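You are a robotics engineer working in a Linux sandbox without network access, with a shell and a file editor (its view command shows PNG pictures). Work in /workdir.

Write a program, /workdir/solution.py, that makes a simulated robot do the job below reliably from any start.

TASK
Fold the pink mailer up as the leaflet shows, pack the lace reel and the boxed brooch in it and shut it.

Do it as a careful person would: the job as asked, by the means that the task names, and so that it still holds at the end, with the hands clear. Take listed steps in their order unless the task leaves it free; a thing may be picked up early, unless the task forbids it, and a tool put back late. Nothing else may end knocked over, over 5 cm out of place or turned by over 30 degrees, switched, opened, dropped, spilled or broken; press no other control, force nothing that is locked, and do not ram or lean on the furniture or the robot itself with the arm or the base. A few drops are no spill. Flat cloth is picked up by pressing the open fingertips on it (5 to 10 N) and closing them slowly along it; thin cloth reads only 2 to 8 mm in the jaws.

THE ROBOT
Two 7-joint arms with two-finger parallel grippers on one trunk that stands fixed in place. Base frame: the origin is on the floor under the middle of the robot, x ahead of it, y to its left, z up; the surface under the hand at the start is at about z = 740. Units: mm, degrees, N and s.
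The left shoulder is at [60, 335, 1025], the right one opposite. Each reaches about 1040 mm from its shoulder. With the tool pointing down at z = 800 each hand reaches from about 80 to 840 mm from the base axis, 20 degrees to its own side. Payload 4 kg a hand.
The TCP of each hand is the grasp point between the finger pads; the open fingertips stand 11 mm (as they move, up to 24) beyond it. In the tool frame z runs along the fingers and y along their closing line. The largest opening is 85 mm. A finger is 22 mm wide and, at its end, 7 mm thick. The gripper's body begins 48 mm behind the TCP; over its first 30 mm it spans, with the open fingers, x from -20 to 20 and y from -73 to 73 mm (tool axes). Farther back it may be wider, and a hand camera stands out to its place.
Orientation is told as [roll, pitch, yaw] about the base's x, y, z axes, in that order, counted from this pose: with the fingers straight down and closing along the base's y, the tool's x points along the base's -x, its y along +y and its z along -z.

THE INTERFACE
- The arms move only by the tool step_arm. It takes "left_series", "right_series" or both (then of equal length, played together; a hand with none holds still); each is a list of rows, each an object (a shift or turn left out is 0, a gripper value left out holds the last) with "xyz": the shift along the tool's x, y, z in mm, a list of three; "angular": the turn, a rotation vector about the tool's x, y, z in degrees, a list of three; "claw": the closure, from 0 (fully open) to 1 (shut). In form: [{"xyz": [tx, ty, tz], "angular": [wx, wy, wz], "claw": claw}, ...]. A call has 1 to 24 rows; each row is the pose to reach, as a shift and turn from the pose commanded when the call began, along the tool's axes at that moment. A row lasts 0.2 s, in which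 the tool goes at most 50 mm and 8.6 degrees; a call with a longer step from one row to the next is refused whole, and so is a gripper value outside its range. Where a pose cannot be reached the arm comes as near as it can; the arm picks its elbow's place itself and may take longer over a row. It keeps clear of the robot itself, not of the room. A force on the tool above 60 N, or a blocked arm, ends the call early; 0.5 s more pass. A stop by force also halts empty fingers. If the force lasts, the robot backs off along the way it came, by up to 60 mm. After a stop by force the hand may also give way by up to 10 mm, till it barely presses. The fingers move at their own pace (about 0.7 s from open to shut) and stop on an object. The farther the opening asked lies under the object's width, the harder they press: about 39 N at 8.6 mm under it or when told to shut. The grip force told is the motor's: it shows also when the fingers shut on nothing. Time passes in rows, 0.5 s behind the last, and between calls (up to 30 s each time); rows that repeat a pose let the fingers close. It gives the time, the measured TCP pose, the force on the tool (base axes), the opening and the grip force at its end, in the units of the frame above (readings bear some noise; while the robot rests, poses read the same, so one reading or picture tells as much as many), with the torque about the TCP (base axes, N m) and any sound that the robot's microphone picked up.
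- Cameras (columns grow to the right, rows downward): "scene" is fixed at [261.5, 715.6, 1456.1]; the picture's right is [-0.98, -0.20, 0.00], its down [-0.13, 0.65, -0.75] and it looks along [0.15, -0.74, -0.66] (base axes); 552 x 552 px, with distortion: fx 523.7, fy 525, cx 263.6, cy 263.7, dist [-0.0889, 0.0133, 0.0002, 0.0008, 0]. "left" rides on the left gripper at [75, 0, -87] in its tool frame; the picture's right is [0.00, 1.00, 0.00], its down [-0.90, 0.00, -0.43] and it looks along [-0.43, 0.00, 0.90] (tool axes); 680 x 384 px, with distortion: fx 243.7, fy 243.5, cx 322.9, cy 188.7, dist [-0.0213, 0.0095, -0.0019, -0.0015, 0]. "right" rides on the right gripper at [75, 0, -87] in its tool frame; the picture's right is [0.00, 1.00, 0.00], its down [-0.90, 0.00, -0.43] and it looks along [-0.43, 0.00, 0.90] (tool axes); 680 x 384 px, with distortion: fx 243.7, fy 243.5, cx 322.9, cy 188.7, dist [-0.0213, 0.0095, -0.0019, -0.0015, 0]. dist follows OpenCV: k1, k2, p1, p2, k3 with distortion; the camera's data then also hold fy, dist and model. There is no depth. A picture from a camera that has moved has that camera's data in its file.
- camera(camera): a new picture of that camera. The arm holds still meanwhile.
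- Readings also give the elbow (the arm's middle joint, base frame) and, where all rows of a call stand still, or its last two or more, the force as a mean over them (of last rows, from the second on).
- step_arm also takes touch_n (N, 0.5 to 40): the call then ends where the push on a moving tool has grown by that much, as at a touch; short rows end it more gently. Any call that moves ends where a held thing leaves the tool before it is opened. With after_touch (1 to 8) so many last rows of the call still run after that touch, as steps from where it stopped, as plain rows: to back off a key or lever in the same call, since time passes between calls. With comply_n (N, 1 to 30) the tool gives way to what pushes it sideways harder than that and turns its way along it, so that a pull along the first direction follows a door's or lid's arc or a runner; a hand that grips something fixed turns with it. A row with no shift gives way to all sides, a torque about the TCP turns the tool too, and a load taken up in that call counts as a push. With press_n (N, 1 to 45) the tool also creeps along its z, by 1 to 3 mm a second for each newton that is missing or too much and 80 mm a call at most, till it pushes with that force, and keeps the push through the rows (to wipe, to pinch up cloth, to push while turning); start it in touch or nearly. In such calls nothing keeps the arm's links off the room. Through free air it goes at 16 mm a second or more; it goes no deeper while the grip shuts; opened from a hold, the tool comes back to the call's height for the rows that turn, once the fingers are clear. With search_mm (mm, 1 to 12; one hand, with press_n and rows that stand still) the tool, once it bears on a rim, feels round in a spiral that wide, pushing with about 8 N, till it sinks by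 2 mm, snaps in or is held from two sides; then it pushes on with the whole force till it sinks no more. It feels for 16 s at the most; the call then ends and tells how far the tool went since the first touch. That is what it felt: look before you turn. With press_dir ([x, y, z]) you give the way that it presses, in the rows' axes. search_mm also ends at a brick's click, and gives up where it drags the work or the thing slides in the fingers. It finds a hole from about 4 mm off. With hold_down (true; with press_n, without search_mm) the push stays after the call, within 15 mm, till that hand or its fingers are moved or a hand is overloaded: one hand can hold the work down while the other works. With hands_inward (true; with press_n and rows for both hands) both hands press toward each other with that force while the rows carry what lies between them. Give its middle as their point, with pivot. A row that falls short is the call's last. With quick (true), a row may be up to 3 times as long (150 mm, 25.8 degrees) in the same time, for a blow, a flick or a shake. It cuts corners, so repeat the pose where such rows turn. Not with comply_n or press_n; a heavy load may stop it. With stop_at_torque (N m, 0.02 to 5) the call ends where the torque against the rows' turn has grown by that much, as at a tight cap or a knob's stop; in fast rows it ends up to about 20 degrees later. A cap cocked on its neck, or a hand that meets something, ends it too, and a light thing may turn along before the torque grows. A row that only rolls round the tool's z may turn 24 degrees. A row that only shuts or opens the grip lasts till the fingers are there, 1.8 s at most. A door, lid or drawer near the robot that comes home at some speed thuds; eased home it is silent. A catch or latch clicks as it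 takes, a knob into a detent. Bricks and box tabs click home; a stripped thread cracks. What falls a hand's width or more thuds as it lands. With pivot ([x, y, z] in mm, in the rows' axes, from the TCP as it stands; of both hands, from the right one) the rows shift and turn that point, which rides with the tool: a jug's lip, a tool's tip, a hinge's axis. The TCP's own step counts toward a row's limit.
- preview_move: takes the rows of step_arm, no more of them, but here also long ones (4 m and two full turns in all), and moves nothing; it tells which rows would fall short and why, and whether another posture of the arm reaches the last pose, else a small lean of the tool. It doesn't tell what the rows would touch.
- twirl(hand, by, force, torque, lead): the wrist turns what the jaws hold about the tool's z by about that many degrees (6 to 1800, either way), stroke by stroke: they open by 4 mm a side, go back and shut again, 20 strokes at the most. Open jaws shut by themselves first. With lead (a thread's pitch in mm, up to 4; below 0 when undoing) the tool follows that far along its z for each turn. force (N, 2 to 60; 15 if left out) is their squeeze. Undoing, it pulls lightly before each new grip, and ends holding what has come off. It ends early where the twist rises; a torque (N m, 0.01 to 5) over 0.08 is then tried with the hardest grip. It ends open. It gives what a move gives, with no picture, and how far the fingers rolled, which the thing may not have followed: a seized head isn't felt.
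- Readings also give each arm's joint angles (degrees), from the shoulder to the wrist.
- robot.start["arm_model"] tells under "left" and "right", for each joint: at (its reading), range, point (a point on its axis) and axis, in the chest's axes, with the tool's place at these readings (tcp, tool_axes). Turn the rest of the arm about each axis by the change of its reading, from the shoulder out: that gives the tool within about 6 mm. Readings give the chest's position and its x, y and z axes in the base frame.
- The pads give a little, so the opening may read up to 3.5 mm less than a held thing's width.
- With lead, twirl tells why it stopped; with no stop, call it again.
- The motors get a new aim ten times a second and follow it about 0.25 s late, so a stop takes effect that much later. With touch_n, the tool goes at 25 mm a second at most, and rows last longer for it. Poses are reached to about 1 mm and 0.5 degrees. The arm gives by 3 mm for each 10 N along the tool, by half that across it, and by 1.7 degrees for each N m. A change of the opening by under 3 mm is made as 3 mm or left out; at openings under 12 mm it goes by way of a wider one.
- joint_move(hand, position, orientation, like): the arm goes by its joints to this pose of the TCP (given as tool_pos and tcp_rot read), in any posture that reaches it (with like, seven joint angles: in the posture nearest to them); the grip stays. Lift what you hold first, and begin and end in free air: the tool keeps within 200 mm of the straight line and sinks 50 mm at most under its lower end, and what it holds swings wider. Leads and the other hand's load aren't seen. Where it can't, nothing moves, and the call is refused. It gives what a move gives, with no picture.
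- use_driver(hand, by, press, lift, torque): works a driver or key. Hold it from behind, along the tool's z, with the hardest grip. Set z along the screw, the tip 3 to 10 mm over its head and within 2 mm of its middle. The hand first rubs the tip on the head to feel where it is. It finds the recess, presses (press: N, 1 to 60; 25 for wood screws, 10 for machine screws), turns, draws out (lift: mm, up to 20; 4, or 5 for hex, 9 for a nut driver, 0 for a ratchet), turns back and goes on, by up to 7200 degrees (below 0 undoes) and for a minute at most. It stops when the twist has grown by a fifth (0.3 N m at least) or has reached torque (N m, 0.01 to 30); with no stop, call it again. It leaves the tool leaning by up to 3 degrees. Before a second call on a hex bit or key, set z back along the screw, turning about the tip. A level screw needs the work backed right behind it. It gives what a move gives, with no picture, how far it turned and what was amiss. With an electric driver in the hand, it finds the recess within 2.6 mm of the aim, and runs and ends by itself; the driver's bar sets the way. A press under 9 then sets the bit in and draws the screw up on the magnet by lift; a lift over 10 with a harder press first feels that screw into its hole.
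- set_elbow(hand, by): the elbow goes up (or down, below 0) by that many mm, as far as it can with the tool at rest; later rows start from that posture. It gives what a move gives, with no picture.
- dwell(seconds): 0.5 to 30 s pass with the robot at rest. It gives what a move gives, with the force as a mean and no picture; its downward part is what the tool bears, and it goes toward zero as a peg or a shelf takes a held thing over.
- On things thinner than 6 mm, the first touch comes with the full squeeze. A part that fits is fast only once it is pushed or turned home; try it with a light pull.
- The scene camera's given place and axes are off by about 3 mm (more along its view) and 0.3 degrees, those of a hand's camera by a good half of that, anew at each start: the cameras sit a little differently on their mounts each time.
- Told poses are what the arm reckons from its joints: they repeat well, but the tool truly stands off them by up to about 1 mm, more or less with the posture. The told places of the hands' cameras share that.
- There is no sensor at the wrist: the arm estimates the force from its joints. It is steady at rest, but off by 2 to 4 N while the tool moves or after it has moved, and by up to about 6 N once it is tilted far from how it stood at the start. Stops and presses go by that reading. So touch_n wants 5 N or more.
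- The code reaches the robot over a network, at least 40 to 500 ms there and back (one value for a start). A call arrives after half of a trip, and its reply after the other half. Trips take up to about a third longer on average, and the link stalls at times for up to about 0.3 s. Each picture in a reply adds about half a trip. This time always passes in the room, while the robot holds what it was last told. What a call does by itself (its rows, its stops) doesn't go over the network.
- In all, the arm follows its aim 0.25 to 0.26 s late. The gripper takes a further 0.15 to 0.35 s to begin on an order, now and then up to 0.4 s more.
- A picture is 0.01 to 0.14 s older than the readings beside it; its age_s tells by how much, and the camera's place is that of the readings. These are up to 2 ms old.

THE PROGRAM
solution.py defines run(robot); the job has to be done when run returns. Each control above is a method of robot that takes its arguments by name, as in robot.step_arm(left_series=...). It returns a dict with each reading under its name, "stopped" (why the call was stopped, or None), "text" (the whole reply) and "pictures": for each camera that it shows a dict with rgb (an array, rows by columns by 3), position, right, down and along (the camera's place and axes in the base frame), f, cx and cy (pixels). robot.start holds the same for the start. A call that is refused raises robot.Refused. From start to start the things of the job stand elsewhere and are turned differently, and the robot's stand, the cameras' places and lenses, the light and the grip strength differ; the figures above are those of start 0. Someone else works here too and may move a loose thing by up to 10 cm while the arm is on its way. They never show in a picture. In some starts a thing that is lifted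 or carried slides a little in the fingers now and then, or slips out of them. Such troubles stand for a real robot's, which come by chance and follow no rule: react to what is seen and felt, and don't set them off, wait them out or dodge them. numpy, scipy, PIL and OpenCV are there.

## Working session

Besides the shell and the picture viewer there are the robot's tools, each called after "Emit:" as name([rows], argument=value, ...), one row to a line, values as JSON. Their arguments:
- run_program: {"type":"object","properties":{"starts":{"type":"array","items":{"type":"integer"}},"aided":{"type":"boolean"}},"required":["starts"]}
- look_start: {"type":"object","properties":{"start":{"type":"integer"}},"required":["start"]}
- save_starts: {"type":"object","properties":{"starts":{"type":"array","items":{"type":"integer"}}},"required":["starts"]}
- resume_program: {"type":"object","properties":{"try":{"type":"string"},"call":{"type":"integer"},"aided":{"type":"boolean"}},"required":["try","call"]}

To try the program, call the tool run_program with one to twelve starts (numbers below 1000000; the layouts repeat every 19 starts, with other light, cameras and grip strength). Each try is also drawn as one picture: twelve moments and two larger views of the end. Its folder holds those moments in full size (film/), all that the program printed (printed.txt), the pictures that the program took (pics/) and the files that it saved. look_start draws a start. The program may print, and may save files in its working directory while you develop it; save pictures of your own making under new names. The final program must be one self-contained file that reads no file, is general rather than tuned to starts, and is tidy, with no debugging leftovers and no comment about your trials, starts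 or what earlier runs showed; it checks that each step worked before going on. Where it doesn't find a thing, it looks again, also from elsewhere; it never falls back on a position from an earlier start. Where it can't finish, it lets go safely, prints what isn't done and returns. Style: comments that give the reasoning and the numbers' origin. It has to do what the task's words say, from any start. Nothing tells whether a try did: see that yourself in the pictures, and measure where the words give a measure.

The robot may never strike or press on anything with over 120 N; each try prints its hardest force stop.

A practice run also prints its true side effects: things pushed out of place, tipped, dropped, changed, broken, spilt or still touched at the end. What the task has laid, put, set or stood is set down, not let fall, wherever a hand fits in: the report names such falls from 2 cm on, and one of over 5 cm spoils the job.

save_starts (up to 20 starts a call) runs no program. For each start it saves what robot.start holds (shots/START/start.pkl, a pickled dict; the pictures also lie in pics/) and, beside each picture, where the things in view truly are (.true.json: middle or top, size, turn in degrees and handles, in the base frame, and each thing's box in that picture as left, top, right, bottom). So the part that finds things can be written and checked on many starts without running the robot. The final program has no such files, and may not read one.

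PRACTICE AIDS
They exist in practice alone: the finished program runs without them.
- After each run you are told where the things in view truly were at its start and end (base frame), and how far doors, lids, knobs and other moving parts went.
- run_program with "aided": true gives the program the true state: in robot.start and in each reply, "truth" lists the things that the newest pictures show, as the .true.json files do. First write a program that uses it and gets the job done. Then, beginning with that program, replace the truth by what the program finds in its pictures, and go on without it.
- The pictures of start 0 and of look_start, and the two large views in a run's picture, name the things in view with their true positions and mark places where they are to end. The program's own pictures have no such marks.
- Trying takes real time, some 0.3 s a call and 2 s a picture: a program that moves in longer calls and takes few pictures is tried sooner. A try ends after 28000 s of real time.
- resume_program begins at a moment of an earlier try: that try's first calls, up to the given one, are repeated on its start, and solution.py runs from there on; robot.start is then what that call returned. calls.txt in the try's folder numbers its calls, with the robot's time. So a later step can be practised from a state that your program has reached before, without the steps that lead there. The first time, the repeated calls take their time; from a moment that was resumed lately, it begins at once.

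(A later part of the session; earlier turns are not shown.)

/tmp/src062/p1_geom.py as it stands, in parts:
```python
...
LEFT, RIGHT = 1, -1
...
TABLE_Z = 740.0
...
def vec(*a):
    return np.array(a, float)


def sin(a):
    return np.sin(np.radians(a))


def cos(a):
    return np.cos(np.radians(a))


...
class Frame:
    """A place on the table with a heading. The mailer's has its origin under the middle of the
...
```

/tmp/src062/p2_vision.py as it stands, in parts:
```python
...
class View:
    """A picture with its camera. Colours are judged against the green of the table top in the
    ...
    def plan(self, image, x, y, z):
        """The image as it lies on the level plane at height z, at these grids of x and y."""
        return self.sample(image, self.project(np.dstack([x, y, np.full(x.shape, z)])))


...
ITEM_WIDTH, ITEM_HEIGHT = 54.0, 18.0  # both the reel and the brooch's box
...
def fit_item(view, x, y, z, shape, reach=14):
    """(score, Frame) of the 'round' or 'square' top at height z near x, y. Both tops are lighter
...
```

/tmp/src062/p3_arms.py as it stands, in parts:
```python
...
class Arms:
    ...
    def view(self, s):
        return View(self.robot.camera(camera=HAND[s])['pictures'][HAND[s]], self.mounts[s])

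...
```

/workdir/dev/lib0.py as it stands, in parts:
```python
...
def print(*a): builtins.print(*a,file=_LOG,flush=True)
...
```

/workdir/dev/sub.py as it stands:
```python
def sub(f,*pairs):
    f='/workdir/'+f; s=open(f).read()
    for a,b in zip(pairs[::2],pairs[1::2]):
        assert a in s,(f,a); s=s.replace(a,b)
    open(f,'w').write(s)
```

```bash
cd /workdir && dev/L 066_start21 | cut -c1-200; echo ======; dev/L 066_start7 | cut -c1-200
```

```text
/workdir/runs/066_start21
1 t2 survey:679 l F2,2,1 e1 g85 J[-13  11 -38 100   7  72 153] r F1,-2,2 e1 g85 J[-25  17 -59  99  15  73 143] [392 73 -48 t0]   
2 t12 take_posture:606 l F2,0,0 e13 g85 J[ 43  24  39  87 164 -93  -2] r F1,-2,0 e1 g85 J[-25  17 -59  98  15  73 143]    
3 t24 take_posture:606 l F0,1,0 e0 g85 r F0,0,1 e0 g85 J[ 44  24  42  87 163 -93  -1]    
   edge [ -0.1 183.6] {'round': array([313., 257.,   0.]), 'square': array([ 353., -366.,   23.])}
6 t29 place_blank:766 l F-1,0,1 e1 g0 r F-2,-1,2 e1 g0    
9 t37 place_blank:774 l F0,1,0 e1 g0 r F1,1,2 e0 g0 [317 -53 -2 t0]   
10 t38 place_blank:774 l F1,1,0 e1 g0 r F2,2,0 e1 g0    
13 t42 place_blank:766 l F1,0,3 e0 g0 r F0,-1,0 e1 g0    
16 t47 place_blank:774 l F0,1,-1 e1 g0 r F0,0,-1 e1 g0 [318 -53 -2 t0]   
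19 t53 calibrate_ca:785 l F-1,-1,-1 e1 g0 r F0,5,-1 e0 g0    
   mounts {1: array([ 2.2,  1.7, -1.4, -0.1,  0.1, -0.1]), -1: array([ 1.2,  0.5, -3.4, -0.2, -0.3,  0.1])} lifter 1
22 t56 bend_wrist:809 l F0,1,-2 e1 g0    
23 t68 take_posture:606 l F3,2,0 e1 g0 J[  8  11 -40 101   8  70 133] r F-1,3,0 e1 g0    
24 t72 crease_on_ta:860 l F1,1,1 e1 g85 r F-2,3,1 e1 g0    
25 t74 crease_on_ta:862 r F-2,-3,28 e3 g0 z27.0 G25    
26 t76 crease_on_ta:863 l F-8,1,5 e5 g86    
27 t80 crease_on_ta:865 l F0,1,1 e0 g85 [319 -52 -2 t0]   
28 t82 crease_on_ta:866 l F1,1,1 e1 g70    
29 t85 crease_on_ta:867 l F1,1,0 e1 g70    
30 t88 crease_on_ta:868 l F2,0,1 e0 g0    
31 t89 crease_on_ta:869 l F2,1,1 e1 g0    
32 t94 crease_on_ta:870 l F2,0,0 e0 g85 r F2,3,-2 e6 g0 [316 -58 -3 t0]   
   sight [0.9 0.8 0.5] +- [0.2 0.2 0.1] n485 bw 0(0)
!! crease_back did not work
35 t98 crease_on_ta:860 l F0,0,2 e1 g85 r F1,2,0 e1 g0    
36 t100 crease_on_ta:862 r F-4,-2,30 e3 g0 z26.6 G24    
37 t102 crease_on_ta:863 l F-7,2,3 e4 g86    
38 t107 crease_on_ta:865 l F0,2,0 e1 g85 [317 -57 -3 t0]   
39 t109 crease_on_ta:866 l F0,1,2 e1 g70    
40 t111 crease_on_ta:867 l F1,0,0 e1 g70    
41 t114 crease_on_ta:868 l F2,1,0 e1 g0    
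42 t116 crease_on_ta:869 l F2,1,1 e1 g0    
43 t120 crease_on_ta:870 l F2,2,-1 e0 g85 r F-1,3,-2 e4 g0 [316 -62 -3 t0]   
   sight [ 0.5  1.  -0.1] +- [0.2 0.2 0.1] n498 bw 0(0)
!! crease_back did not work
46 t125 crease_on_ta:860 l F1,1,0 e1 g85 r F0,3,0 e1 g0    
47 t126 crease_on_ta:862 r F-4,-1,28 e3 g0 z26.6 G24    
48 t128 crease_on_ta:863 l F-8,0,4 e5 g86    
49 t133 crease_on_ta:865 l F1,2,2 e1 g85 [317 -61 -4 t0]   
50 t135 crease_on_ta:866 l F1,1,1 e1 g70    
51 t137 crease_on_ta:867 l F1,1,-2 e1 g70    
52 t140 crease_on_ta:868 l F2,0,2 e1 g0    
53 t142 crease_on_ta:869 l F1,1,2 e1 g0    
54 t146 crease_on_ta:870 l F1,3,-1 e0 g85 r F1,4,-1 e7 g0 [314 -68 -4 t0]   
   sight [0.9 1.5 0.1] +- [0.2 0.2 0.1] n501 bw 0(0)
!! crease_back did not work
Traceback (most recent call last):
<run_path>.Failed: crease_back

======
/workdir/runs/066_start7
1 t1 survey:679 l F0,2,2 e0 g85 J[ 18  18 -23  90   7  74 138] r F0,-1,1 e0 g85 J[  43   11   66  104  -10   72 -154] [546 -148 126 t0]   
2 t12 take_posture:606 l F0,-2,1 e112 g85 J[ 43  24  40  87 164 -93  -2] r F0,0,1 e0 g85 J[  42   11   66  104  -10   72 -154]    
3 t30 take_posture:606 l F1,0,-1 e0 g85 r F-1,-2,1 e206 g85 J[ 43  24  40  86 164 -93  -2]    
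   edge [ -0.1 331.9] {'round': array([449., 215.,   0.]), 'square': array([ 515., -441.,  -13.])}
6 t36 place_blank:766 l F-2,1,2 e1 g0 r F0,0,0 e1 g0    
9 t42 place_blank:774 l F1,1,1 e1 g0 r F0,0,-1 e1 g0 [500 -100 95 t0]   
12 t45 place_blank:766 l F2,2,-2 e147 g0 r F-7,-6,-7 e192 g0    STOP stopped in row 7 (right hand): the arm was blocked (hand on the other arm); the 
Traceback (most recent call last):
<run_path>.Failed: stopped in row 7 (right hand): the arm was blocked (hand on the other arm); the commanded pose is now the measured one
```

```bash
cd /workdir && dev/S 066_start6 | cut -c1-200; echo ======; dev/S 066_start8 | cut -c1-200
```

```text
# 066_start6
  sights -0,-1,0/353 1,-1,-0/187 -0,0,0/110 -0,-1,0/176 1,-1,0/106 1,-0,0/124 0,-1,-0/136 0,-0,-0/166 -1,-1,1/181
  16 t61 take_posture:606 l F0,-1,0 e1 g0 J[  5  23 -40  87  15  75 137] r F1,0,-1 e2 g0
  33 t108 take_posture:606 l F-1,0,0 e1 g0 J[ 36  15  33 104 139 -69 -29] r F-1,-4,30 e9 g0 [419 -51 -3 t0]
  grip z25.2 G33
  154 t351 swing:1310 l F-1,0,7 e2 g6 r F-1,-2,1 e2 g0 [457 -54 -2 t0] l=62 tf=112
      lace reel true [19.2 24.7 12. ] 91.0 0 
      boxed brooch true [ -9.8 -35.4  12. ] -92.0 0 
  ALL DONE bw=91 fw=89 l=92 lbe=90 lfe=89 liw=86 llw=103 low=90 lwt=94 rbe=90 rfe=89 riw=89 rlw=96 row=90 rwt=90 tf=88
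======
# 066_start8
  sights -0,1,-0/354 -0,1,0/112 -2,2,0/124 -1,1,-0/162 -3,-2,0/109 -2,0,0/107 -1,1,-0/168 -0,1,-0/168 -2,1,0/166
  17 t63 take_posture:606 l F2,0,-1 e0 g0 J[ 12  21 -40  90  14  74 129] r F0,0,-2 e1 g0
  34 t111 take_posture:606 l F1,0,1 e1 g0 J[ 37  10  22 110 141 -61 -38] r F-3,-5,30 e9 g0
  grip z25.3 G29
  79 t199 take_posture:606 l F-3,2,2 e5 g0 J[ 17  41  32 129  97 -72 -15] r F-1,-1,17 e6 g3
  !! pack_brooch did not work
  !! pack_brooch did not work
  !! pack_brooch did not work
  !! pack_brooch did not work
  189 t378 swing:1310 l F3,1,10 e3 g6 r F-3,0,-1 e1 g0 [433 -96 -1 t0] bw=91 l=61 tf=110
      lace reel true [19.1 26.7 12. ] -118.0 0 
      boxed brooch true [-10.8 -33.4  12. ] -92.0 0 
  ALL DONE bw=91 fw=89 l=92 lbe=90 lfe=89 liw=85 llw=103 low=90 lwt=95 rbe=90 rfe=89 riw=85 rlw=95 row=90 rwt=94 tf=88
```

```bash
cd /workdir && dev/L 066_start8 | sed -n '/== pack_reel/,/== pack_brooch/p' | cut -c1-200; cat src/p1_geom.py
```

```text
import contextlib
import re

import cv2
import numpy as np
from scipy.spatial.transform import Rotation

# ---------------------------------------------------------------------------------------------
# Geometry. Units are mm, degrees, N and s. A side s is +1 for the left and -1 for the right.
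# ---------------------------------------------------------------------------------------------

LEFT, RIGHT = 1, -1
HAND = {LEFT: 'left', RIGHT: 'right'}
TABLE_Z = 740.0
DOWN = np.diag([-1.0, 1.0, -1.0])  # the tool's axes with the fingers straight down
TIP = 24.0                         # the shut fingertips stand this far beyond the TCP
# Corners of the shut fingertips from their middle: 22 x 14 at the end, 22 x 26 from 6 mm back.
TIP_CORNERS = np.array([(i * 11, j * y, z) for i in (1, -1) for j in (1, -1)
                        for y, z in ((7, 0), (13, -6))], float)


def vec(*a):
    return np.array(a, float)


def sin(a):
    return np.sin(np.radians(a))


def cos(a):
    return np.cos(np.radians(a))


def wrap(a, period=360.0):
    return (a + period / 2) % period - period / 2


def rx(a):
    return np.array([[1, 0, 0], [0, cos(a), -sin(a)], [0, sin(a), cos(a)]])


def ry(a):
    return np.array([[cos(a), 0, sin(a)], [0, 1, 0], [-sin(a), 0, cos(a)]])


def rz(a):
    return np.array([[cos(a), -sin(a), 0], [sin(a), cos(a), 0], [0, 0, 1]])


def leaning(a):
    """The way along a panel that leans this far from upright toward the robot."""
    return vec(-sin(a), 0, cos(a))


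def from_side(s, rise, roll=0, swing=0):
    """Tool axes of a hand that comes from its own side and points `rise` below the level.

    With roll 0 the camera is on top and the jaws close along x; with roll 90 the camera is
    toward the robot. A swing above 0 turns the fingers toward the robot.
    """
    axes = rz(swing) @ rx(-rise) @ ry(-roll) @ np.array([[0, 1, 0], [0, 0, 1], [1, 0, 0.0]])
    mirror = np.diag([1.0, -1.0, 1.0])
    return axes if s == RIGHT else mirror @ axes @ mirror


def tip_reach(gap):
    """How far the fingertips stand beyond the TCP: they swing on links, 24 mm shut to 11 open."""
    return TIP - 30.3 * (0.997 - np.sqrt(1 - ((gap / 2 + 4.5) / 57.15) ** 2))


def wrist_room(s, waypoint):
    """Distance of the wrist's centre (309.5 mm behind the TCP) from the shoulder. The elbow's
    range keeps it between 243 and 735 mm."""
    return np.linalg.norm(waypoint[0] - 309.5 * waypoint[1][:, 2] - vec(60, s * 335, 1025))


class Frame:
    """A place on the table with a heading. The mailer's has its origin under the middle of the
    base panel and its x toward the lid."""

    def __init__(self, x, y, yaw):
        self.x, self.y, self.yaw = float(x), float(y), float(yaw)
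        self.origin, self.axes = vec(x, y, TABLE_Z), rz(yaw)

    def point(self, p):
        return self.origin + np.asarray(p, float) @ self.axes.T

    def local(self, p):
        return (np.asarray(p, float) - self.origin) @ self.axes

    def tip(self, p, axes, gap=0, at=(0, 0, TIP)):
        """Waypoint (TCP, tool axes, opening) that puts the tool's point `at` on this frame's p."""
        axes = self.axes @ axes
        return self.point(p) - axes @ vec(*at), axes, gap

    def touch(self, p, normal, axes, off=0.0):
        """Waypoint with the shut fingertips' middle abreast of p, and their nearest corner `off`
        in front of the plane through p with this normal."""
        normal = vec(*normal)
        return self.tip(vec(*p) + normal * (off + np.max(-(TIP_CORNERS @ axes.T) @ normal)), axes)

    def shifted(self, x, y, yaw=0):
        return Frame(*self.point((x, y, 0))[:2], self.yaw + yaw)

    def offset(self, other):
        """Distance and difference of heading to another frame."""
        return np.hypot(self.x - other.x, self.y - other.y), abs(wrap(self.yaw - other.yaw))


# ---------------------------------------------------------------------------------------------
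# The mailer's pattern, measured on rectified pictures of the flat blank.
# ---------------------------------------------------------------------------------------------

CARD = 2.8        # thickness; the creases lie at half of it
END_X = 51.6      # creases of the front and the back wall
SIDE_Y = 83.2     # creases of the side walls
EAR_Y = 79.8      # creases of the ears
WING_Y = 72.0     # creases of the lid's wings
LID = 99.4        # from the lid's crease to the tuck flap's
HINGE = np.array([52.0, 0, 63.2])  # the lid's crease once the back wall stands


def make_pattern():
    """name -> (parent, point on the crease, crease axis, outline on the flat blank)."""
    def strip(x0, x1, y):
        return [(x0, -y), (x1, -y), (x1, y), (x0, y)]

    ear = [(54.5, EAR_Y), (112, EAR_Y), (111, 103.5), (96.5, 128), (58.5, 128), (54.5, 124)]
    wing = [(116.5, WING_Y), (121, 90), (131, 105), (143, 117), (157, 127), (187, 127), (206, WING_Y)]
    tuck = [(214.2, 69), (255, 69), (266, 64), (270.4, 53)]
    pattern = {
        'base': (None, None, None, strip(-END_X, END_X, SIDE_Y)),
        'front': ('base', (-END_X, 0), (0, 1), strip(-113.5, -END_X, EAR_Y)),
        'back': ('base', (END_X, 0), (0, -1), strip(END_X, 114.8, EAR_Y)),
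        'lid': ('back', (114.8, 0), (0, -1), strip(114.8, 214.2, WING_Y)),
        'tuck': ('lid', (214.2, 0), (0, -1), tuck + [(x, -y) for x, y in tuck[::-1]]),
    }
    for s in HAND:
        for name, parent, crease, outline in (
                ('back ear', 'back', EAR_Y, ear),
                ('front ear', 'front', EAR_Y, [(-x, y) for x, y in ear]),
                ('wing', 'lid', WING_Y, wing),
                ('outer', 'base', SIDE_Y, [(-53, SIDE_Y), (53, SIDE_Y), (53, 146.3), (-53, 146.3)]),
                ('top', ('outer', s), 146.3, [(-49, 146.3), (49, 146.3), (49, 153), (-49, 153)]),
                ('inner', ('top', s), 153, [(-48.5, 153), (48.5, 153), (46, 214.5), (-46, 214.5)])):
            pattern[name, s] = (parent, (0, s * crease), (s, 0), [(x, s * y) for x, y in outline])
    return pattern


PATTERN = make_pattern()


def fold(angles):
    """name -> (rotation, shift) from the flat blank to the mailer's frame at these crease angles."""
    placed = {'base': (np.eye(3), vec(0, 0, CARD / 2))}
    for name, (parent, point, axis, _) in PATTERN.items():
        if parent is not None:
            turn, shift = placed[parent]
            angle = angles.get(name, 0.0)
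            bend, point = rx(axis[0] * angle) @ ry(axis[1] * angle), vec(*point, 0)
            placed[name] = (turn @ bend, shift + turn @ (point - bend @ point))
    return placed


def along_outline(outline, step):
    """Points round a polygon, about `step` apart, corners included."""
    corners = np.array(outline, float)
    return np.vstack([np.linspace(a, b, int(np.linalg.norm(b - a) / step) + 1, endpoint=False)
                      for a, b in zip(corners, np.roll(corners, -1, 0))])


# The rims of both faces of each panel, which is all that a silhouette can be made of.
RIMS = [(name, np.c_[points, np.full(len(points), z)])
        for name, points in ((n, along_outline(p[3], 4.0)) for n, p in PATTERN.items())
        for z in (CARD / 2, -CARD / 2)]


def rim_points(frame, angles):
    placed = fold(angles)
    return frame.point(np.vstack([p @ placed[n][0].T + placed[n][1] for n, p in RIMS]))
```

```bash
cd /workdir && cat src/p2_vision.py; ls runs/066_start8/pics | tail -40
```

```text
# ---------------------------------------------------------------------------------------------
# Vision
# ---------------------------------------------------------------------------------------------

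class View:
    """A picture with its camera. Colours are judged against the green of the table top in the
    same picture, since exposure and colour cast differ between cameras."""

    def __init__(self, picture, mount=np.zeros(6)):
        self.told = (np.asarray(picture['position'], float),
                     np.array([picture[k] for k in ('right', 'down', 'along')], float))
        self.remount(mount)
        self.focal = vec(picture['f'], picture.get('fy', picture['f']))
        self.centre = vec(picture['cx'], picture['cy'])
        self.lens = picture.get('dist', np.zeros(5))
        self.rgb = cv2.GaussianBlur(np.asarray(picture['rgb'], np.float32), (0, 0), 0.7)
        red, self.green, blue = np.moveaxis(self.rgb, -1, 0)
        # The table is the greenest large thing in any view; the grippers are darker than 45.
        lit = self.green > min(45, np.median(self.green))
        ratio = red / (self.green + 1)
        table = np.median(self.rgb[lit & (ratio <= np.percentile(ratio[lit], 5) + 0.08)], 0) + 1
        # Zero on the table in light or shade, and linear in the pixel, so blur doesn't shift edges.
        self.red = red - self.green * float(table[0] / table[1])
        self.redness = self.red / (self.green + 10)
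        yellowness = (self.green * float(table[2] / table[1]) - blue) / (self.green + 10)
        # Redness is 0 +- 0.04 on the table, about 0.15 on white and 0.35 or more on the card (less
        # where red is overexposed). The wooden floor is as red as the card, but much yellower.
        self.table = (self.redness < 0.075) & (self.green > 0.33 * table[1])
        self.pink = ((self.redness > np.where(red > 240, 0.1, 0.22)) & (red > 0.4 * table[0])
                     & (yellowness < 0.1 * self.redness))

    def remount(self, mount):
        """Correct the told place by a shift along and a turn about the camera's own axes."""
        self.position = self.told[0] + mount[:3] @ self.told[1]
        self.axes = rx(mount[3]) @ ry(mount[4]) @ rz(mount[5]) @ self.told[1]

    def project(self, points):
        """Pixels of base-frame points; those behind the camera land far outside the picture."""
        p = (np.asarray(points, float) - self.position) @ self.axes.T
        x, y = np.moveaxis(p[..., :2] / np.maximum(p[..., 2:], 5.0), -1, 0)
        k1, k2, p1, p2, k3 = self.lens
        r2 = x * x + y * y
        near = np.minimum(1.0, 3.0 / (r2 + 1e-9))  # the lens model ends at the picture's corners
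        r2 = r2 * near
        radial = 1 + r2 * (k1 + r2 * (k2 + r2 * k3))
        u = x * radial + 2 * p1 * x * y * near + p2 * (r2 + 2 * x * x * near)
        v = y * radial + p1 * (r2 + 2 * y * y * near) + 2 * p2 * x * y * near
        return np.clip(np.stack([u, v], -1) * self.focal + self.centre, -8000, 8000)

    def sample(self, image, pixels):
        """The image at these pixels (a 2-d array of them); 0 outside the picture."""
        return cv2.remap(np.asarray(image, np.float32), pixels.astype(np.float32), None, cv2.INTER_LINEAR)

    def plan(self, image, x, y, z):
        """The image as it lies on the level plane at height z, at these grids of x and y."""
        return self.sample(image, self.project(np.dstack([x, y, np.full(x.shape, z)])))


def rings_of(pixels):
    return np.split(pixels, np.cumsum([len(p) for _, p in RIMS])[:-1])


def cover(view, pixels, scale):
    """Mask of what the mailer with these rim pixels covers, at this scale of the picture."""
    mask = np.zeros([int(scale * n) for n in view.green.shape], np.uint8)
    rings = rings_of(pixels)
    for upper, lower in zip(rings[::2], rings[1::2]):
        hull = cv2.convexHull(np.round(8 * scale * np.vstack([upper, lower])).astype(np.int32))
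        cv2.fillConvexPoly(mask, hull, 1, shift=3)
    return mask


def silhouette(view, pixels):
    """Which of the rim's pixels lie on the mailer's silhouette, and their outward normals."""
    height, width = view.green.shape
    mask, rings = cover(view, pixels, 2), rings_of(pixels)  # twice as fine: an edge is 2 pixels wide
    tangent = np.vstack([np.roll(r, -1, 0) - np.roll(r, 1, 0) for r in rings])
    normal = tangent[:, ::-1] * (1, -1) / (np.linalg.norm(tangent, axis=1, keepdims=True) + 1e-9)
    steps = vec(-4, -0.8, 0.8, 4)[:, None]
    covered = view.sample(mask, 2 * (pixels[:, None] + steps * normal[:, None])) > 0.5
    flip = ~covered[:, :2].any(1) & covered[:, 2]
    edge = flip | ~covered[:, 2:].any(1) & covered[:, 1]
    edge &= (pixels > 4).all(1) & (pixels < (width - 5, height - 5)).all(1)
    normal[flip] *= -1
    return np.flatnonzero(edge), normal[edge]


def card_edges(view, pixels, normals, reach):
    """For each pixel, how far along its normal the nearest step from card to table lies (else nan)."""
    steps = np.arange(-reach - 3, reach + 3.01, 0.5)
    line = pixels[:, None] + steps[:, None] * normals[:, None]
    red, pink, table = (view.sample(image, line) for image in (view.red, view.pink, view.table))
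    # The step is where the profile crosses the mean of its values 2.5 pixels to either side.
    excess = red[:, 5:-5] - (red[:, :-10] + red[:, 10:]) / 2
    clean = (pink[:, :-10] > 0.5) & (table[:, 10:] > 0.5)
    crossing = clean[:, :-1] & (excess[:, :-1] >= 0) & (excess[:, 1:] < 0)
    where = steps[5:-6] + 0.5 * excess[:, :-1] / np.maximum(excess[:, :-1] - excess[:, 1:], 1e-6)
    where = np.where(crossing, where, np.inf)
    nearest = where[np.arange(len(where)), np.abs(where).argmin(1)]
    return np.where(np.isfinite(nearest), nearest, np.nan)


def fit_outline(views, draw, guess, spread, reaches=(14, 10, 7, 4, 3, 2, 2)):
    """Fit parameters so that the mailer's silhouette lies on the edges between card and table.

    draw(parameters) gives the rim's pixels in each view; guess and spread are the prior; reaches
    are the search widths in pixels. Returns parameters, their spread and the number of points hit.
    """
    prior, p = np.diag(1 / np.square(spread)), guess.copy()
    for reach in reaches:
        moved = [draw(p + step) for step in 0.1 * np.eye(len(p))]
        slopes, misses = [np.zeros((0, len(p)))], [np.zeros(0)]
        for k, (view, pixels) in enumerate(zip(views, draw(p))):
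            index, normals = silhouette(view, pixels)
            if len(index):
                misses.append(card_edges(view, pixels[index], normals, reach))
                slopes.append(np.stack([((m[k] - pixels)[index] * normals).sum(1) / 0.1 for m in moved], 1))
        slopes, misses = np.vstack(slopes), np.concatenate(misses)
        slopes, misses = slopes[~np.isnan(misses)], misses[~np.isnan(misses)]
        step = np.zeros(len(p))
        for _ in range(6):  # Cauchy weights; neighbours on an edge count as a quarter each
            weight = 0.25 / (1 + ((misses - slopes @ step) / (0.3 * reach)) ** 2)
            information = slopes.T @ (weight[:, None] * slopes) + prior
            step = np.linalg.solve(information, slopes.T @ (weight * misses) + prior @ (guess - p))
        p += step
    return p, np.sqrt(np.diag(np.linalg.inv(information))), int((np.abs(misses - slopes @ step) < 1).sum())


def fit_area(views, draw, guess, spread):
    """Rough fit from far off: step each parameter while the mailer covers more card and less table."""
    evidence = [1.0 * view.pink - view.table for view in views]

    def score(p):  # a step of one spread has to win 30 pixels
        covered = sum(e[cover(view, pixels, 1) > 0].sum() for e, view, pixels in zip(evidence, views, draw(p)))
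        return covered - 30 * np.abs((p - guess) / spread).sum()

    p, best = guess, score(guess)
    for size in (4, 2, 1, 0.5):
        before = -np.inf
        while best > before:
            before = best
            for step in size * np.diag(spread):
                best, p = max((best, p), *((score(q), q) for q in (p + step, p - step)), key=lambda c: c[0])
    return p


class Sighting:
    """The mailer's place, and the angles of the creases in `free` (name -> spread), from pictures.
    `sway` is the spread of its place beforehand."""

    def __init__(self, views, frame, angles, free=None, sway=6):
        free = free or {}

        def draw(p):
            points = rim_points(Frame(*p[:3]), {**angles, **dict(zip(free, p[3:]))})
            return [view.project(points) for view in views]

        spread = vec(sway, sway, sway / 2, *free.values())
        rough = fit_area(views, draw, vec(frame.x, frame.y, frame.yaw, *(angles.get(n, 0) for n in free)), spread)
        p, spread, self.support = fit_outline(views, draw, rough, spread)
        self.frame = Frame(*p[:3])
        self.angles = {**angles, **dict(zip(free, p[3:]))}
        self.spread = dict(zip(['x', 'y', 'yaw', *free], spread))


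def calibrate(views, frame):
    """The hand cameras' mounts and the flat blank's place, from views (side -> list) taken with
    different turns of the wrists: a mount's error turns with the wrist, and the blank stays."""
    def mounts(p):
        return {LEFT: p[3:9], RIGHT: p[9:15]}

    def draw(p):
        points = rim_points(Frame(*p[:3]), {})
        for s in HAND:
            for view in views[s]:
                view.remount(mounts(p)[s])
        return [view.project(points) for s in HAND for view in views[s]]

    mount_spread = [2.0] * 3 + [0.2] * 3  # as the robot's description gives it
    p, _, support = fit_outline([view for s in HAND for view in views[s]], draw,
                                vec(frame.x, frame.y, frame.yaw, *[0] * 12), vec(10, 10, 5, *2 * mount_spread))
    return mounts(p), Frame(*p[:3]), support


def table_grid(step):
    """x and y of a grid over all of the table that the hands can reach."""
    return np.meshgrid(np.arange(100, 900, step), np.arange(-700, 700, step), indexing='ij')


def find_blank(views):
    """Rough place of the flat blank: its outline is matched with a plan of card against table."""
    step, half = 5.0, 62
    x, y = table_grid(step)
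    plan = np.clip(sum(v.plan(1.0 * v.pink - v.table, x, y, TABLE_Z + CARD) for v in views), -1, 1)
    plan = np.pad(plan, half)
    best = (-np.inf, None)
    for yaw in range(0, 360, 4):
        shape = np.zeros((2 * half + 1, 2 * half + 1), np.float32)
        for _, _, _, outline in PATTERN.values():
            corners = np.array(outline, float) @ rz(yaw)[:2, :2].T / step + half
            cv2.fillConvexPoly(shape, np.round(8 * corners[:, ::-1]).astype(np.int32), 1, shift=3)
        shape = 2 * shape - cv2.dilate(shape, np.ones((11, 11)))  # card +1, a band round it -1
        score = cv2.matchTemplate(plan, shape, cv2.TM_CCORR) / np.abs(shape).sum()
        cell = np.unravel_index(score.argmax(), score.shape)
        if score[cell] > best[0]:
            best = (score[cell], Frame(x[cell], y[cell], wrap(yaw)))
    return best[1] if best[0] > 0.5 else None


def find_table_edge(views):
    """x of the table's near edge as a line (slope, intercept) over y, from views straight above it."""
    x, y = table_grid(2.0)
    found = []
    for view in views:
        top = view.plan(view.table, x, y, TABLE_Z) > 0.5
        # Pieces of the table are large; stray greenish spots on the floor or the stand are not.
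        _, labels, stats, _ = cv2.connectedComponentsWithStats(
            cv2.morphologyEx(top.astype(np.uint8), cv2.MORPH_OPEN, np.ones((7, 7))))
        top = (labels > 0) & (stats[labels, cv2.CC_STAT_AREA] > 6000)
        beyond = view.plan(~view.pink, x, y, TABLE_Z) > 0.5  # in view, and not the card's overhang
        found += [(y[i, j], x[i, j]) for j, i in enumerate(top.argmax(0))
                  if i >= 8 and beyond[i - 8:i - 2, j].all() and abs(y[i, j] - view.position[1]) < 350]
    if len(found) < 80:
        return None
    y, x = np.array(found).T
    near = np.abs(x - np.percentile(x, 30)) < 20
    for width in (10, 5, 3):
        line = np.polyfit(y[near], x[near], 1)
        near = np.abs(np.polyval(line, y) - x) < width
        if near.sum() < 80:
            return None
    return line


ITEM_WIDTH, ITEM_HEIGHT = 54.0, 18.0  # both the reel and the brooch's box
ITEM_SCORE = 0.55                     # their outlines score 0.65 to 0.9, anything else under 0.45


def fit_item(view, x, y, z, shape, reach=14):
    """(score, Frame) of the 'round' or 'square' top at height z near x, y. Both tops are lighter
    than their sides, the table and the card; a score of 1 is a strong step all round."""
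    margin = reach + 42
    gx, gy = np.meshgrid(x + np.arange(-margin, margin + 1), y + np.arange(-margin, margin + 1), indexing='ij')
    light = np.log(cv2.GaussianBlur(view.plan(view.green, gx, gy, z), (0, 0), 0.8) + 10)
    slope = np.stack(np.gradient(light))
    slope /= np.linalg.norm(slope, axis=0) + 0.02  # so that a shadow's edge can't outweigh the rest
    if shape == 'round':
        normals = np.c_[cos(np.arange(0, 360, 5)), sin(np.arange(0, 360, 5))]
        points, yaws = ITEM_WIDTH / 2 * normals, [0]
    else:
        normals = np.repeat([(1, 0), (0, 1), (-1, 0), (0, -1)], 18, 0)
        points = ITEM_WIDTH / 2 * normals + np.tile(np.linspace(-24, 24, 18), 4)[:, None] * normals[:, ::-1]
        yaws = range(-45, 45, 2)
    best = (-1.0, None)
    for yaw in yaws:
        turn = rz(yaw)[:2, :2].T
        corners = np.round(points @ turn).astype(int) + 42
        score = sum(-np.tensordot(n, slope[:, i:i + 2 * reach + 1, j:j + 2 * reach + 1], 1)
                    for (i, j), n in zip(corners, normals @ turn)) / len(points)
        i, j = np.unravel_index(score.argmax(), score.shape)
        if score[i, j] > best[0]:
            best = (score[i, j], Frame(x + i - reach, y + j - reach, yaw))
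    return best


def find_items(views):
    """shape -> Frame of the reel and the brooch's box where they lie on the table. Both bear a
    small rose, and unlike the leaflet's drawings they have bare table round them."""
    def ring(inner, outer):
        radius = np.hypot(*np.mgrid[-outer:outer + 1:2, -outer:outer + 1:2])
        inside = (radius >= inner) & (radius <= outer)
        return inside / inside.sum()

    x, y = table_grid(2.0)
    z = TABLE_Z + ITEM_HEIGHT
    best = {}
    for view in views:
        red = view.plan(np.clip(view.redness, 0, 0.8) * (view.green > 45), x, y, z)
        rose = cv2.filter2D(red, -1, ring(0, 4)) - cv2.filter2D(red, -1, ring(14, 18))
        bare = cv2.filter2D(view.plan(view.table, x, y, z), -1, ring(44, 60))
        card = cv2.filter2D(view.plan(view.pink, x, y, z), -1, ring(34, 40))
        peak = (rose > 0.1) & (rose == cv2.dilate(rose, np.ones((21, 21))))
        for i, j in np.argwhere(peak & (bare > 0.3) & (card < 0.3)):
            score, place, shape = max(((*fit_item(view, x[i, j], y[i, j], z, shape), shape)
                                       for shape in ('round', 'square')), key=lambda fit: fit[0])
            if score > best.get(shape, (ITEM_SCORE,))[0]:
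                best[shape] = (score, place)
    return {shape: place for shape, (_, place) in best.items()}

164_right.json
164_right.png
166_right.json
166_right.png
168_right.json
168_right.png
170_right.json
170_right.png
173_right.json
173_right.png
175_right.json
175_right.png
177_right.json
177_right.png
179_right.json
179_right.png
181_right.json
181_right.png
183_right.json
183_right.png
185_right.json
185_right.png
187_right.json
187_right.png
189_right.json
189_right.png
196_right.json
196_right.png
199_left.json
199_left.png
200_right.json
200_right.png
218_right.json
218_right.png
226_right.json
226_right.png
237_left.json
237_left.png
238_right.json
238_right.png
```

```bash
cd /workdir && cat dev/L; grep -n "" runs/066_start8/log.txt 2>/dev/null | sed -n '/pack_reel done/,/pack_brooch done/p' | cut -c1-200; ls runs/066_start8
```

```text
#!/bin/bash
# L [run prefix] [first line]
d=$(ls -d /workdir/runs/${1}* | tail -1); echo $d; sed '/^  File/d;/^    [~^]/d' $d/log.txt | grep -v "^== " | cut -c1-190 | tail -n +${2:-1}
128:== pack_reel done; call 121; frame [430.4 -97.3  -0.3] err [-0.6  0.7 -0.3]
129:    lace reel true [20. 26. 12.] -117.0 0 seen [19.8 26.1  0. ] 0.0
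130:    boxed brooch true [  16. -330.    9.] -137.0 0 seen [  17.5 -329.6    0. ] 43.0
131:122 t283 pick_up:1175 r F-2,1,-1 e1 g85    
132:   fit square 0.84 [ 447. -428.   43.] [447.0, -428.0, 749.0]
133:124 t284 pick_up:1175 r F0,-1,-1 e1 g85    
134:   fit square 0.55 [ 446. -428.   43.] [447.0, -428.0, 749.0]
135:126 t287 pick_up:1175 r F0,0,-2 e1 g85    
136:   fit square 0.43 [ 486. -462.  -33.] [447.0, -428.0, 749.0]
137:128 t289 pick_up:1187 r F-1,0,-2 e1 g85    
138:   fit square 0.84 [ 446. -428.   43.] [447.0, -428.0, 749.0]
139:!! pack_brooch did not work
140:130 t290 pick_up:1175 r F0,0,-1 e1 g85    
141:   fit square 0.84 [ 446. -428.   43.] [447.0, -428.0, 749.0]
142:132 t292 pick_up:1175 r F-1,0,0 e1 g85    
143:   fit square 0.55 [ 446. -428.   43.] [447.0, -428.0, 749.0]
144:134 t295 pick_up:1175 r F0,0,-1 e1 g85    
145:   fit square 0.43 [ 496. -435.  -17.] [447.0, -428.0, 749.0]
146:136 t297 pick_up:1187 r F-1,-1,-1 e1 g85    
147:   fit square 0.84 [ 447. -428.   43.] [447.0, -428.0, 749.0]
148:!! pack_brooch did not work
149:138 t298 pick_up:1175 r F0,-1,-1 e1 g85    
150:   fit square 0.83 [ 446. -428.   43.] [447.0, -428.0, 749.0]
151:140 t300 pick_up:1175 r F0,1,0 e1 g85    
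152:   fit square 0.56 [ 446. -428.   43.] [447.0, -428.0, 749.0]
153:142 t303 pick_up:1175 r F-1,0,-1 e1 g85    
154:   fit square 0.42 [ 496. -435.  -17.] [447.0, -428.0, 749.0]
155:144 t305 pick_up:1187 r F-1,0,-1 e1 g85    
156:   fit square 0.83 [ 446. -428.   43.] [447.0, -428.0, 749.0]
157:!! pack_brooch did not work
158:146 t306 pick_up:1175 r F-1,0,-2 e1 g85    
159:   fit square 0.84 [ 446. -428.   43.] [447.0, -428.0, 749.0]
160:148 t308 pick_up:1175 r F-1,0,0 e1 g85    
161:   fit square 0.56 [ 446. -428.   43.] [447.0, -428.0, 749.0]
162:150 t310 pick_up:1175 r F0,0,-1 e0 g85    
163:   fit square 0.42 [ 496. -436.  -17.] [447.0, -428.0, 749.0]
164:152 t313 pick_up:1187 r F0,0,-1 e1 g85    
165:   fit square 0.83 [ 446. -428.   43.] [447.0, -428.0, 749.0]
166:!! pack_brooch did not work
167:154 t314 pick_up:1175 r F0,1,-1 e1 g85    
168:   fit square 0.84 [ 447. -428.   43.] [447.0, -428.0, 749.0]
169:156 t316 pick_up:1175 r F0,0,-1 e1 g85    
170:   fit square 0.56 [ 447. -428.   43.] [447.0, -428.0, 749.0]
171:158 t318 pick_up:1175 r F0,0,0 e1 g85    
172:   fit square 0.42 [ 447. -429.   43.] [447.0, -428.0, 749.0]
173:160 t321 pick_up:1183 r F0,0,1 e1 g54    
174:161 t325 pack:1208 r F0,0,1 e1 g54    
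175:162 t326 pack:1211 r F-1,-1,1 e1 g54    
176:163 t327 pack:1217 r F-1,-1,1 e0 g63    
177:164 t330 pack:1218 r F-1,0,-1 e1 g85    
178:   fit square 0.91 [ 419.4 -129.3   -1. ] [420.0, -130.0, 752.0]
179:166 t334 pack:1221 r F-1,0,-2 e1 g0    
180:== pack_brooch done; call 166; frame [430.4 -97.3  -0.3] err [-0.6  0.7 -0.3]
calls.txt
film
film.png
joints.pkl
log.txt
pics
printed.txt
record.pkl
solution.py
states.pkl
```

```bash
cd /workdir && ls runs/066_start8/pics | grep png | tr '\n' ' '; python - <<'EOF'
from PIL import Image
import glob
fs=['runs/066_start8/pics/%s_right.png'%n for n in ('164','166','168')]
import os
print([os.path.exists(f) for f in fs])
im=Image.new('RGB',(680,384*3))
for i,f in enumerate(fs): im.paste(Image.open(f),(0,384*i))
im.save('/tmp/v.png')
EOF
```

```text
000_left.png 000_right.png 000_scene.png 006_left.png 007_right.png 010_left.png 011_right.png 015_left.png 016_right.png 019_left.png 020_right.png 033_left.png 034_right.png 049_left.png 061_right.png 071_right.png 081_right.png 100_left.png 111_left.png 120_left.png 134_left.png 135_right.png 137_left.png 139_left.png 141_left.png 148_left.png 151_right.png 153_right.png 156_right.png 158_right.png 160_right.png 162_right.png 164_right.png 166_right.png 168_right.png 170_right.png 173_right.png 175_right.png 177_right.png 179_right.png 181_right.png 183_right.png 185_right.png 187_right.png 189_right.png 196_right.png 199_left.png 200_right.png 218_right.png 226_right.png 237_left.png 238_right.png [True, True, True]
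```

View /tmp/v.png

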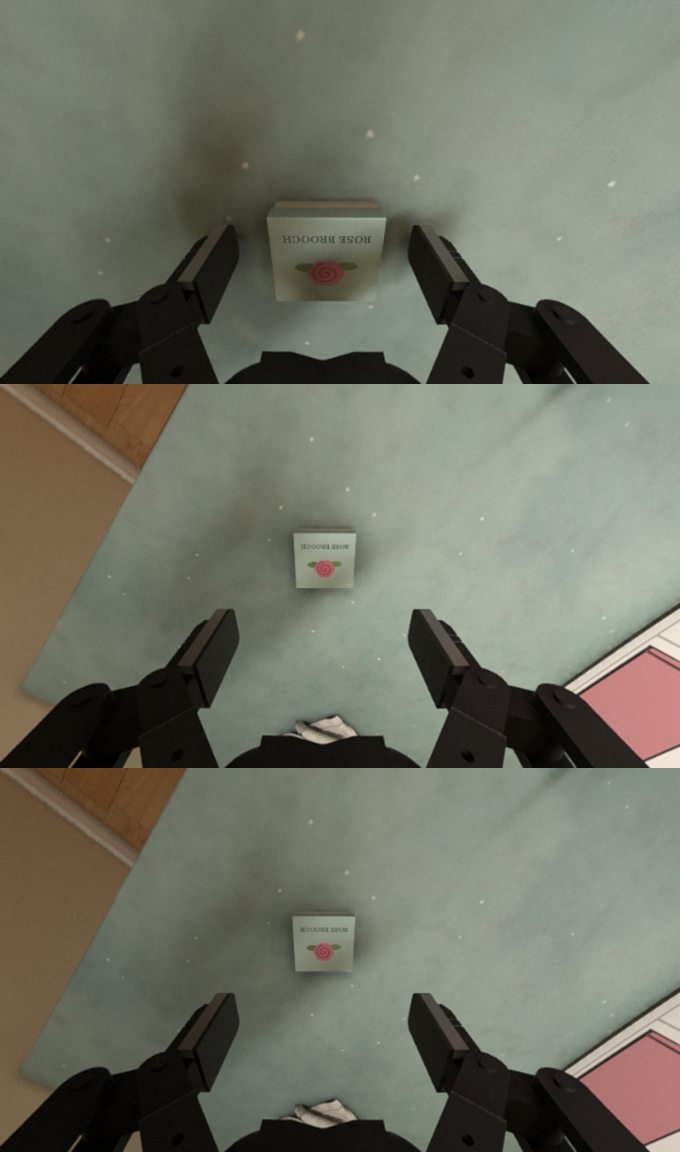

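```bash
cd /workdir && cat > dev/near.py <<'EOF'
import glob, json, pickle, re, sys, numpy as np
from PIL import Image
exec(open('src/p1_geom.py').read()); exec(open('src/p2_vision.py').read())
def load(p):
    d = json.load(open(p[:-4] + '.json')); d['rgb'] = np.asarray(Image.open(p).convert('RGB')); return d
def rose(view, x, y, z):
    gx, gy = np.meshgrid(x + np.arange(-20, 21), y + np.arange(-20, 21), indexing='ij')
    red = view.plan((view.redness > 0.45) & (view.green > 15), gx, gy, z)
    n = red.sum()
    return n, (vec((red * gx).sum(), (red * gy).sum()) / max(n, 1e-6) - (x, y))
for d in sorted(glob.glob('runs/06[2-6]_*')):
    try: rec = pickle.load(open(d + '/record.pkl', 'rb'))
    except Exception: continue
    pics = sorted(p for p in glob.glob(d + '/pics/*.png') if not p.split('/')[-1].startswith('000'))
    rec = [r for r in rec if r[0] != 'sight']
    if len(rec) != len(pics): print(d, len(rec), len(pics)); continue
    for (n, cam, T), p in zip(rec, pics):
        pic = load(p)
        if pic['position'][2] > 740 + 175: continue
        v = View(pic)
        for shape, name in (('round', 'lace reel'), ('square', 'boxed brooch')):
            if name not in T: continue
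            c = T[name]['centre']
            if np.hypot(*(v.position[:2] - c[:2])) > 130 or c[2] > 750.5: continue
            s, f = fit_item(v, c[0], c[1], 758, shape, 6)
            false = [fit_item(v, c[0] + r * cos(a), c[1] + r * sin(a), 758, shape, 6)[0] for r in (15, 35) for a in (0, 90, 180, 270)]
            nr, off = rose(v, c[0], c[1], 758)
            print(d[5:], p[-13:-4], shape, 'h%d' % (v.position[2] - 740), '%.2f' % s, np.round([f.x - c[0], f.y - c[1]]), 'false %.2f' % max(false), 'rose %d' % nr, np.round(off, 1))
EOF
python dev/near.py 2>&1 | tail -70
```

```text
062_start19 /131_left round h132 0.84 [-1. -1.] false 0.18 rose 86 [5.2 0.5]
062_start19 145_right square h153 0.65 [-2. -2.] false 0.30 rose 48 [-7.5 -1.7]
062_start19 154_right square h154 0.78 [-2. -2.] false 0.22 rose 229 [-6.4 -6. ]
062_start28 /131_left round h129 0.11 [-6.  6.] false 0.19 rose 65 [ 15.7 -17. ]
062_start28 /144_left round h130 0.82 [-3. -1.] false 0.17 rose 0 [-325. -255.]
062_start28 158_right square h154 0.59 [-2. -1.] false 0.40 rose 211 [5.  0.2]
062_start33 /129_left round h132 0.84 [-4.  0.] false 0.24 rose 86 [-6.7  6. ]
062_start33 143_right square h155 0.71 [-4.  1.] false 0.36 rose 222 [-4.4  7.7]
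runs/063_start35 9 10
runs/064_start35 31 32
065_start17 /140_left round h114 0.75 [-3. -2.] false 0.21 rose 87 [-5.5 -8. ]
065_start17 /142_left round h87 0.40 [-4. -4.] false 0.25 rose 75 [-6.2 -8.4]
065_start17 155_right square h136 0.66 [1. 0.] false 0.32 rose 240 [-4.6  0.3]
065_start17 157_right square h109 0.54 [1. 0.] false 0.34 rose 238 [-4.4  0.2]
065_start20 /143_left round h114 0.80 [-1.  0.] false 0.20 rose 85 [-0.9  6.2]
065_start20 /145_left round h87 0.67 [-2.  0.] false 0.27 rose 83 [-1.4  6.4]
065_start20 158_right square h138 0.56 [-5.  1.] false 0.24 rose 220 [-10.7   1.5]
065_start20 160_right square h111 0.36 [-5.  2.] false 0.40 rose 217 [-11.3   1.5]
065_start24 /145_left round h114 0.68 [-1. -1.] false 0.22 rose 93 [-5.3 -5.3]
065_start24 /147_left round h85 0.42 [-2. -1.] false 0.32 rose 93 [-6.1 -6.3]
065_start24 159_right square h139 0.65 [0. 0.] false 0.32 rose 226 [ 6.7 -0.3]
065_start24 162_right square h112 0.39 [0. 0.] false 0.31 rose 220 [ 6.1 -0.2]
065_start31 /142_left round h114 0.73 [ 6. -5.] false 0.35 rose 100 [ 10.7 -10.8]
065_start31 /150_left round h114 0.63 [-1. -2.] false 0.24 rose 88 [ 3.1 -7. ]
065_start31 /153_left round h86 0.44 [-1. -2.] false 0.31 rose 87 [ 3.2 -7.4]
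065_start31 165_right square h137 0.65 [0. 0.] false 0.33 rose 236 [ 6.4 -1.7]
065_start31 167_right square h109 0.46 [-1.  1.] false 0.31 rose 232 [ 6.3 -1.4]
066_start6 /137_left round h115 0.58 [-5. -1.] false 0.50 rose 79 [-11.5  -1.9]
066_start6 /139_left round h87 0.33 [-6. -4.] false 0.42 rose 75 [-13.6  -1.7]
066_start6 151_right square h140 0.63 [-2. -3.] false 0.40 rose 222 [ 4.7 -2.7]
066_start6 153_right square h112 0.44 [-3. -2.] false 0.38 rose 224 [ 4.5 -2.5]
066_start8 /139_left round h115 0.69 [-3. -2.] false 0.22 rose 82 [ 3.  -1.4]
066_start8 /141_left round h87 0.50 [-3. -1.] false 0.28 rose 77 [ 2.9 -2.1]
066_start8 153_right square h139 0.56 [-2.  2.] false 0.31 rose 235 [ 4.1 -4.1]
066_start8 156_right square h111 0.41 [-1.  1.] false 0.36 rose 233 [ 4.  -4.4]
066_start8 162_right square h139 0.56 [-2.  2.] false 0.32 rose 235 [ 3.6 -4. ]
066_start8 164_right square h111 0.41 [-1.  1.] false 0.37 rose 230 [ 3.9 -4.2]
066_start8 170_right square h139 0.56 [-1.  1.] false 0.32 rose 236 [ 4.  -4.2]
066_start8 173_right square h111 0.40 [-1.  1.] false 0.37 rose 233 [ 4.1 -4.5]
066_start8 179_right square h139 0.56 [-1.  1.] false 0.32 rose 231 [ 3.7 -4. ]
066_start8 181_right square h111 0.41 [-1.  1.] false 0.37 rose 238 [ 4.3 -4.6]
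066_start8 187_right square h139 0.55 [-1.  1.] false 0.30 rose 236 [ 4.5 -4.3]
066_start8 189_right square h111 0.42 [-1.  0.] false 0.36 rose 233 [ 4.1 -4.6]
```

```bash
cd /workdir && cat > /tmp/e.py <<'EOF'
exec(open('dev/sub.py').read())
sub('src/p2_vision.py',
'''def find_items(views):''',
'''def find_rose(view, item):
    """x and y of the rose on this thing's top; the origin if there is none. Unlike the outline, it
    shows in the hand's shade too. It covers 75 mm2 or more, with a redness of 0.5 or more."""
    x, y = np.meshgrid(item.x + np.arange(-22, 23), item.y + np.arange(-22, 23))
    red = view.plan(np.clip(view.redness, 0, 0.9) * (view.green > 15), x, y, TABLE_Z + ITEM_HEIGHT)
    rose = red > max(0.3, 0.7 * np.percentile(red, 99))
    return vec(x[rose].mean(), y[rose].mean()) if rose.sum() > 20 else vec(0, 0)


def find_items(views):''')
EOF
python /tmp/e.py; cat > dev/near.py <<'EOF'
import glob, json, pickle, re, sys, numpy as np
from PIL import Image
exec(open('src/p1_geom.py').read()); exec(open('src/p2_vision.py').read())
def load(p):
    d = json.load(open(p[:-4] + '.json')); d['rgb'] = np.asarray(Image.open(p).convert('RGB')); return d
for d in sorted(glob.glob('runs/06[2-9]_*')):
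    try: rec = pickle.load(open(d + '/record.pkl', 'rb')); st = pickle.load(open(d + '/states.pkl', 'rb'))
    except Exception: continue
    mounts = pickle.loads(list(st.values())[-1][1])['mounts']
    pics = sorted(p for p in glob.glob(d + '/pics/*.png') if not p.split('/')[-1].startswith('000'))
    rec = [r for r in rec if r[0] != 'sight']
    if len(rec) != len(pics): continue
    out = {}
    for (n, cam, T), p in zip(rec, pics):
        pic = load(p)
        if pic['position'][2] > 740 + 250: continue
        v = View(pic, mounts[LEFT if cam == 'left' else RIGHT])
        for shape, name in (('round', 'lace reel'), ('square', 'boxed brooch')):
            if name not in T: continue
            c = T[name]['centre']
            if np.hypot(*(v.position[:2] - c[:2])) > 130 or c[2] > 750.5: continue
            r = find_rose(v, Frame(c[0], c[1], 0))
            false = sum(find_rose(v, Frame(c[0] + 60 * cos(a), c[1] + 60 * sin(a), 0)).any() for a in range(0, 360, 45))
            out.setdefault(shape, []).append('h%d %s f%d' % (v.position[2] - 740, np.round(r - c[:2], 1), false))
    for k, v in out.items(): print(d[5:], k, ' | '.join(v[:7]))
EOF
python dev/near.py 2>&1 | tail -70
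```

```text
062_start19 square h227 [-427.  339.] f0 | h227 [-427.  339.] f0 | h227 [-427.  339.] f0 | h225 [-427.  339.] f0 | h218 [-5.8 -4.6] f0 | h153 [-5.9 -1.5] f0 | h218 [-5.1 -5.1] f0
062_start19 round h228 [-366. -316.] f0 | h229 [-366. -316.] f0 | h229 [-366. -316.] f0 | h231 [-366. -316.] f0 | h199 [5.  0.1] f0 | h134 [5.3 0.9] f0
062_start28 square h229 [-375.  456.] f0 | h229 [-375.  456.] f0 | h229 [-375.  456.] f0 | h228 [-375.  456.] f0 | h220 [6.  0.8] f0 | h155 [6.  0.8] f0
062_start28 round h226 [-332. -230.] f0 | h227 [-332. -230.] f0 | h226 [-332. -230.] f0 | h225 [-332. -230.] f0 | h195 [0.1 6.1] f0 | h130 [ 17.7 -17.1] f1 | h196 [-325. -255.] f0
062_start33 round h214 [-544. -324.] f0 | h225 [-544. -324.] f0 | h225 [-544. -324.] f0 | h225 [-544. -324.] f0 | h225 [-544. -324.] f0 | h197 [-3.8  6.4] f0 | h133 [-3.6  6.6] f0
062_start33 square h222 [-564.  288.] f0 | h229 [-564.  288.] f0 | h228 [-564.  288.] f0 | h227 [-564.  288.] f0 | h222 [-1.2  7.2] f0 | h157 [-1.4  6.9] f0
065_start17 square h227 [-427.  451.] f0 | h227 [-427.  451.] f0 | h227 [-427.  451.] f0 | h226 [-427.  451.] f0 | h219 [-4.3  1. ] f0 | h136 [-4.1  0.9] f0 | h109 [-3.8  0.8] f0
065_start17 round h226 [-389. -207.] f0 | h226 [-389. -207.] f0 | h227 [-389. -207.] f0 | h226 [-389. -207.] f0 | h199 [-1.9 -6.3] f0 | h117 [-1.4 -6. ] f0 | h89 [-1.  -6.2] f0
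065_start20 square h228 [-456.  354.] f0 | h228 [-456.  354.] f0 | h228 [-456.  354.] f0 | h229 [-456.  354.] f0 | h224 [-5.3  1.8] f0 | h142 [-5.1  2. ] f0 | h115 [-5.   1.9] f0
065_start20 round h218 [-445. -295.] f0 | h227 [-445. -295.] f0 | h227 [-445. -295.] f0 | h227 [-445. -295.] f0 | h197 [0.4 8.7] f0 | h115 [0.4 8.5] f0 | h88 [0.5 8.7] f0
065_start24 square h221 [8.3 0.7] f0 | h221 [-442.  300.] f0 | h230 [-442.  300.] f0 | h230 [-442.  300.] f0 | h230 [-442.  300.] f0 | h223 [7.2 0.2] f0 | h141 [6.9 0.1] f0
065_start24 round h218 [-390. -309.] f0 | h227 [-390. -309.] f0 | h227 [-390. -309.] f0 | h227 [-390. -309.] f0 | h227 [-390. -309.] f0 | h198 [-3.9 -3.8] f0 | h117 [-3.7 -3.5] f0
065_start31 square h227 [-384.  476.] f0 | h227 [-384.  476.] f0 | h228 [-384.  476.] f0 | h225 [-384.  476.] f0 | h218 [ 5.1 -1.6] f0 | h137 [ 6.3 -2.2] f0 | h109 [ 6.3 -1.8] f0
065_start31 round h221 [-410. -203.] f0 | h226 [-410. -203.] f0 | h226 [-410. -203.] f0 | h226 [-410. -203.] f0 | h197 [ 3.7 -3.6] f0 | h114 [12.7 -9. ] f0 | h197 [ 3.1 -4.5] f1
066_start21 round h221 [-313. -259.] f1
066_start21 square h219 [-352.  366.] f0 | h220 [-352.  366.] f0 | h217 [-352.  366.] f0
066_start6 square h218 [-463.  378.] f0 | h226 [-463.  378.] f0 | h226 [-463.  378.] f0 | h226 [-463.  378.] f0 | h227 [-463.  378.] f0 | h222 [ 6.6 -0.6] f0 | h140 [ 6.6 -0.7] f0
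066_start6 round h231 [-492. -275.] f0 | h231 [-492. -275.] f0 | h230 [-492. -275.] f0 | h231 [-492. -275.] f0 | h203 [-6.8 -0.7] f0 | h120 [-7.2 -0.4] f0 | h92 [-7.5 -0.2] f1
066_start8 square h225 [-447.  428.] f0 | h225 [-447.  428.] f0 | h225 [-447.  428.] f0 | h226 [-447.  428.] f0 | h221 [ 4.3 -4.9] f0 | h138 [ 4.3 -4.9] f0 | h110 [ 4.1 -5.1] f0
066_start8 round h225 [-383. -232.] f0 | h227 [-383. -232.] f0 | h227 [-383. -232.] f0 | h226 [-383. -232.] f0 | h199 [4.6 1.5] f0 | h116 [5.1 2.1] f0 | h88 [5.7 1.6] f0
```

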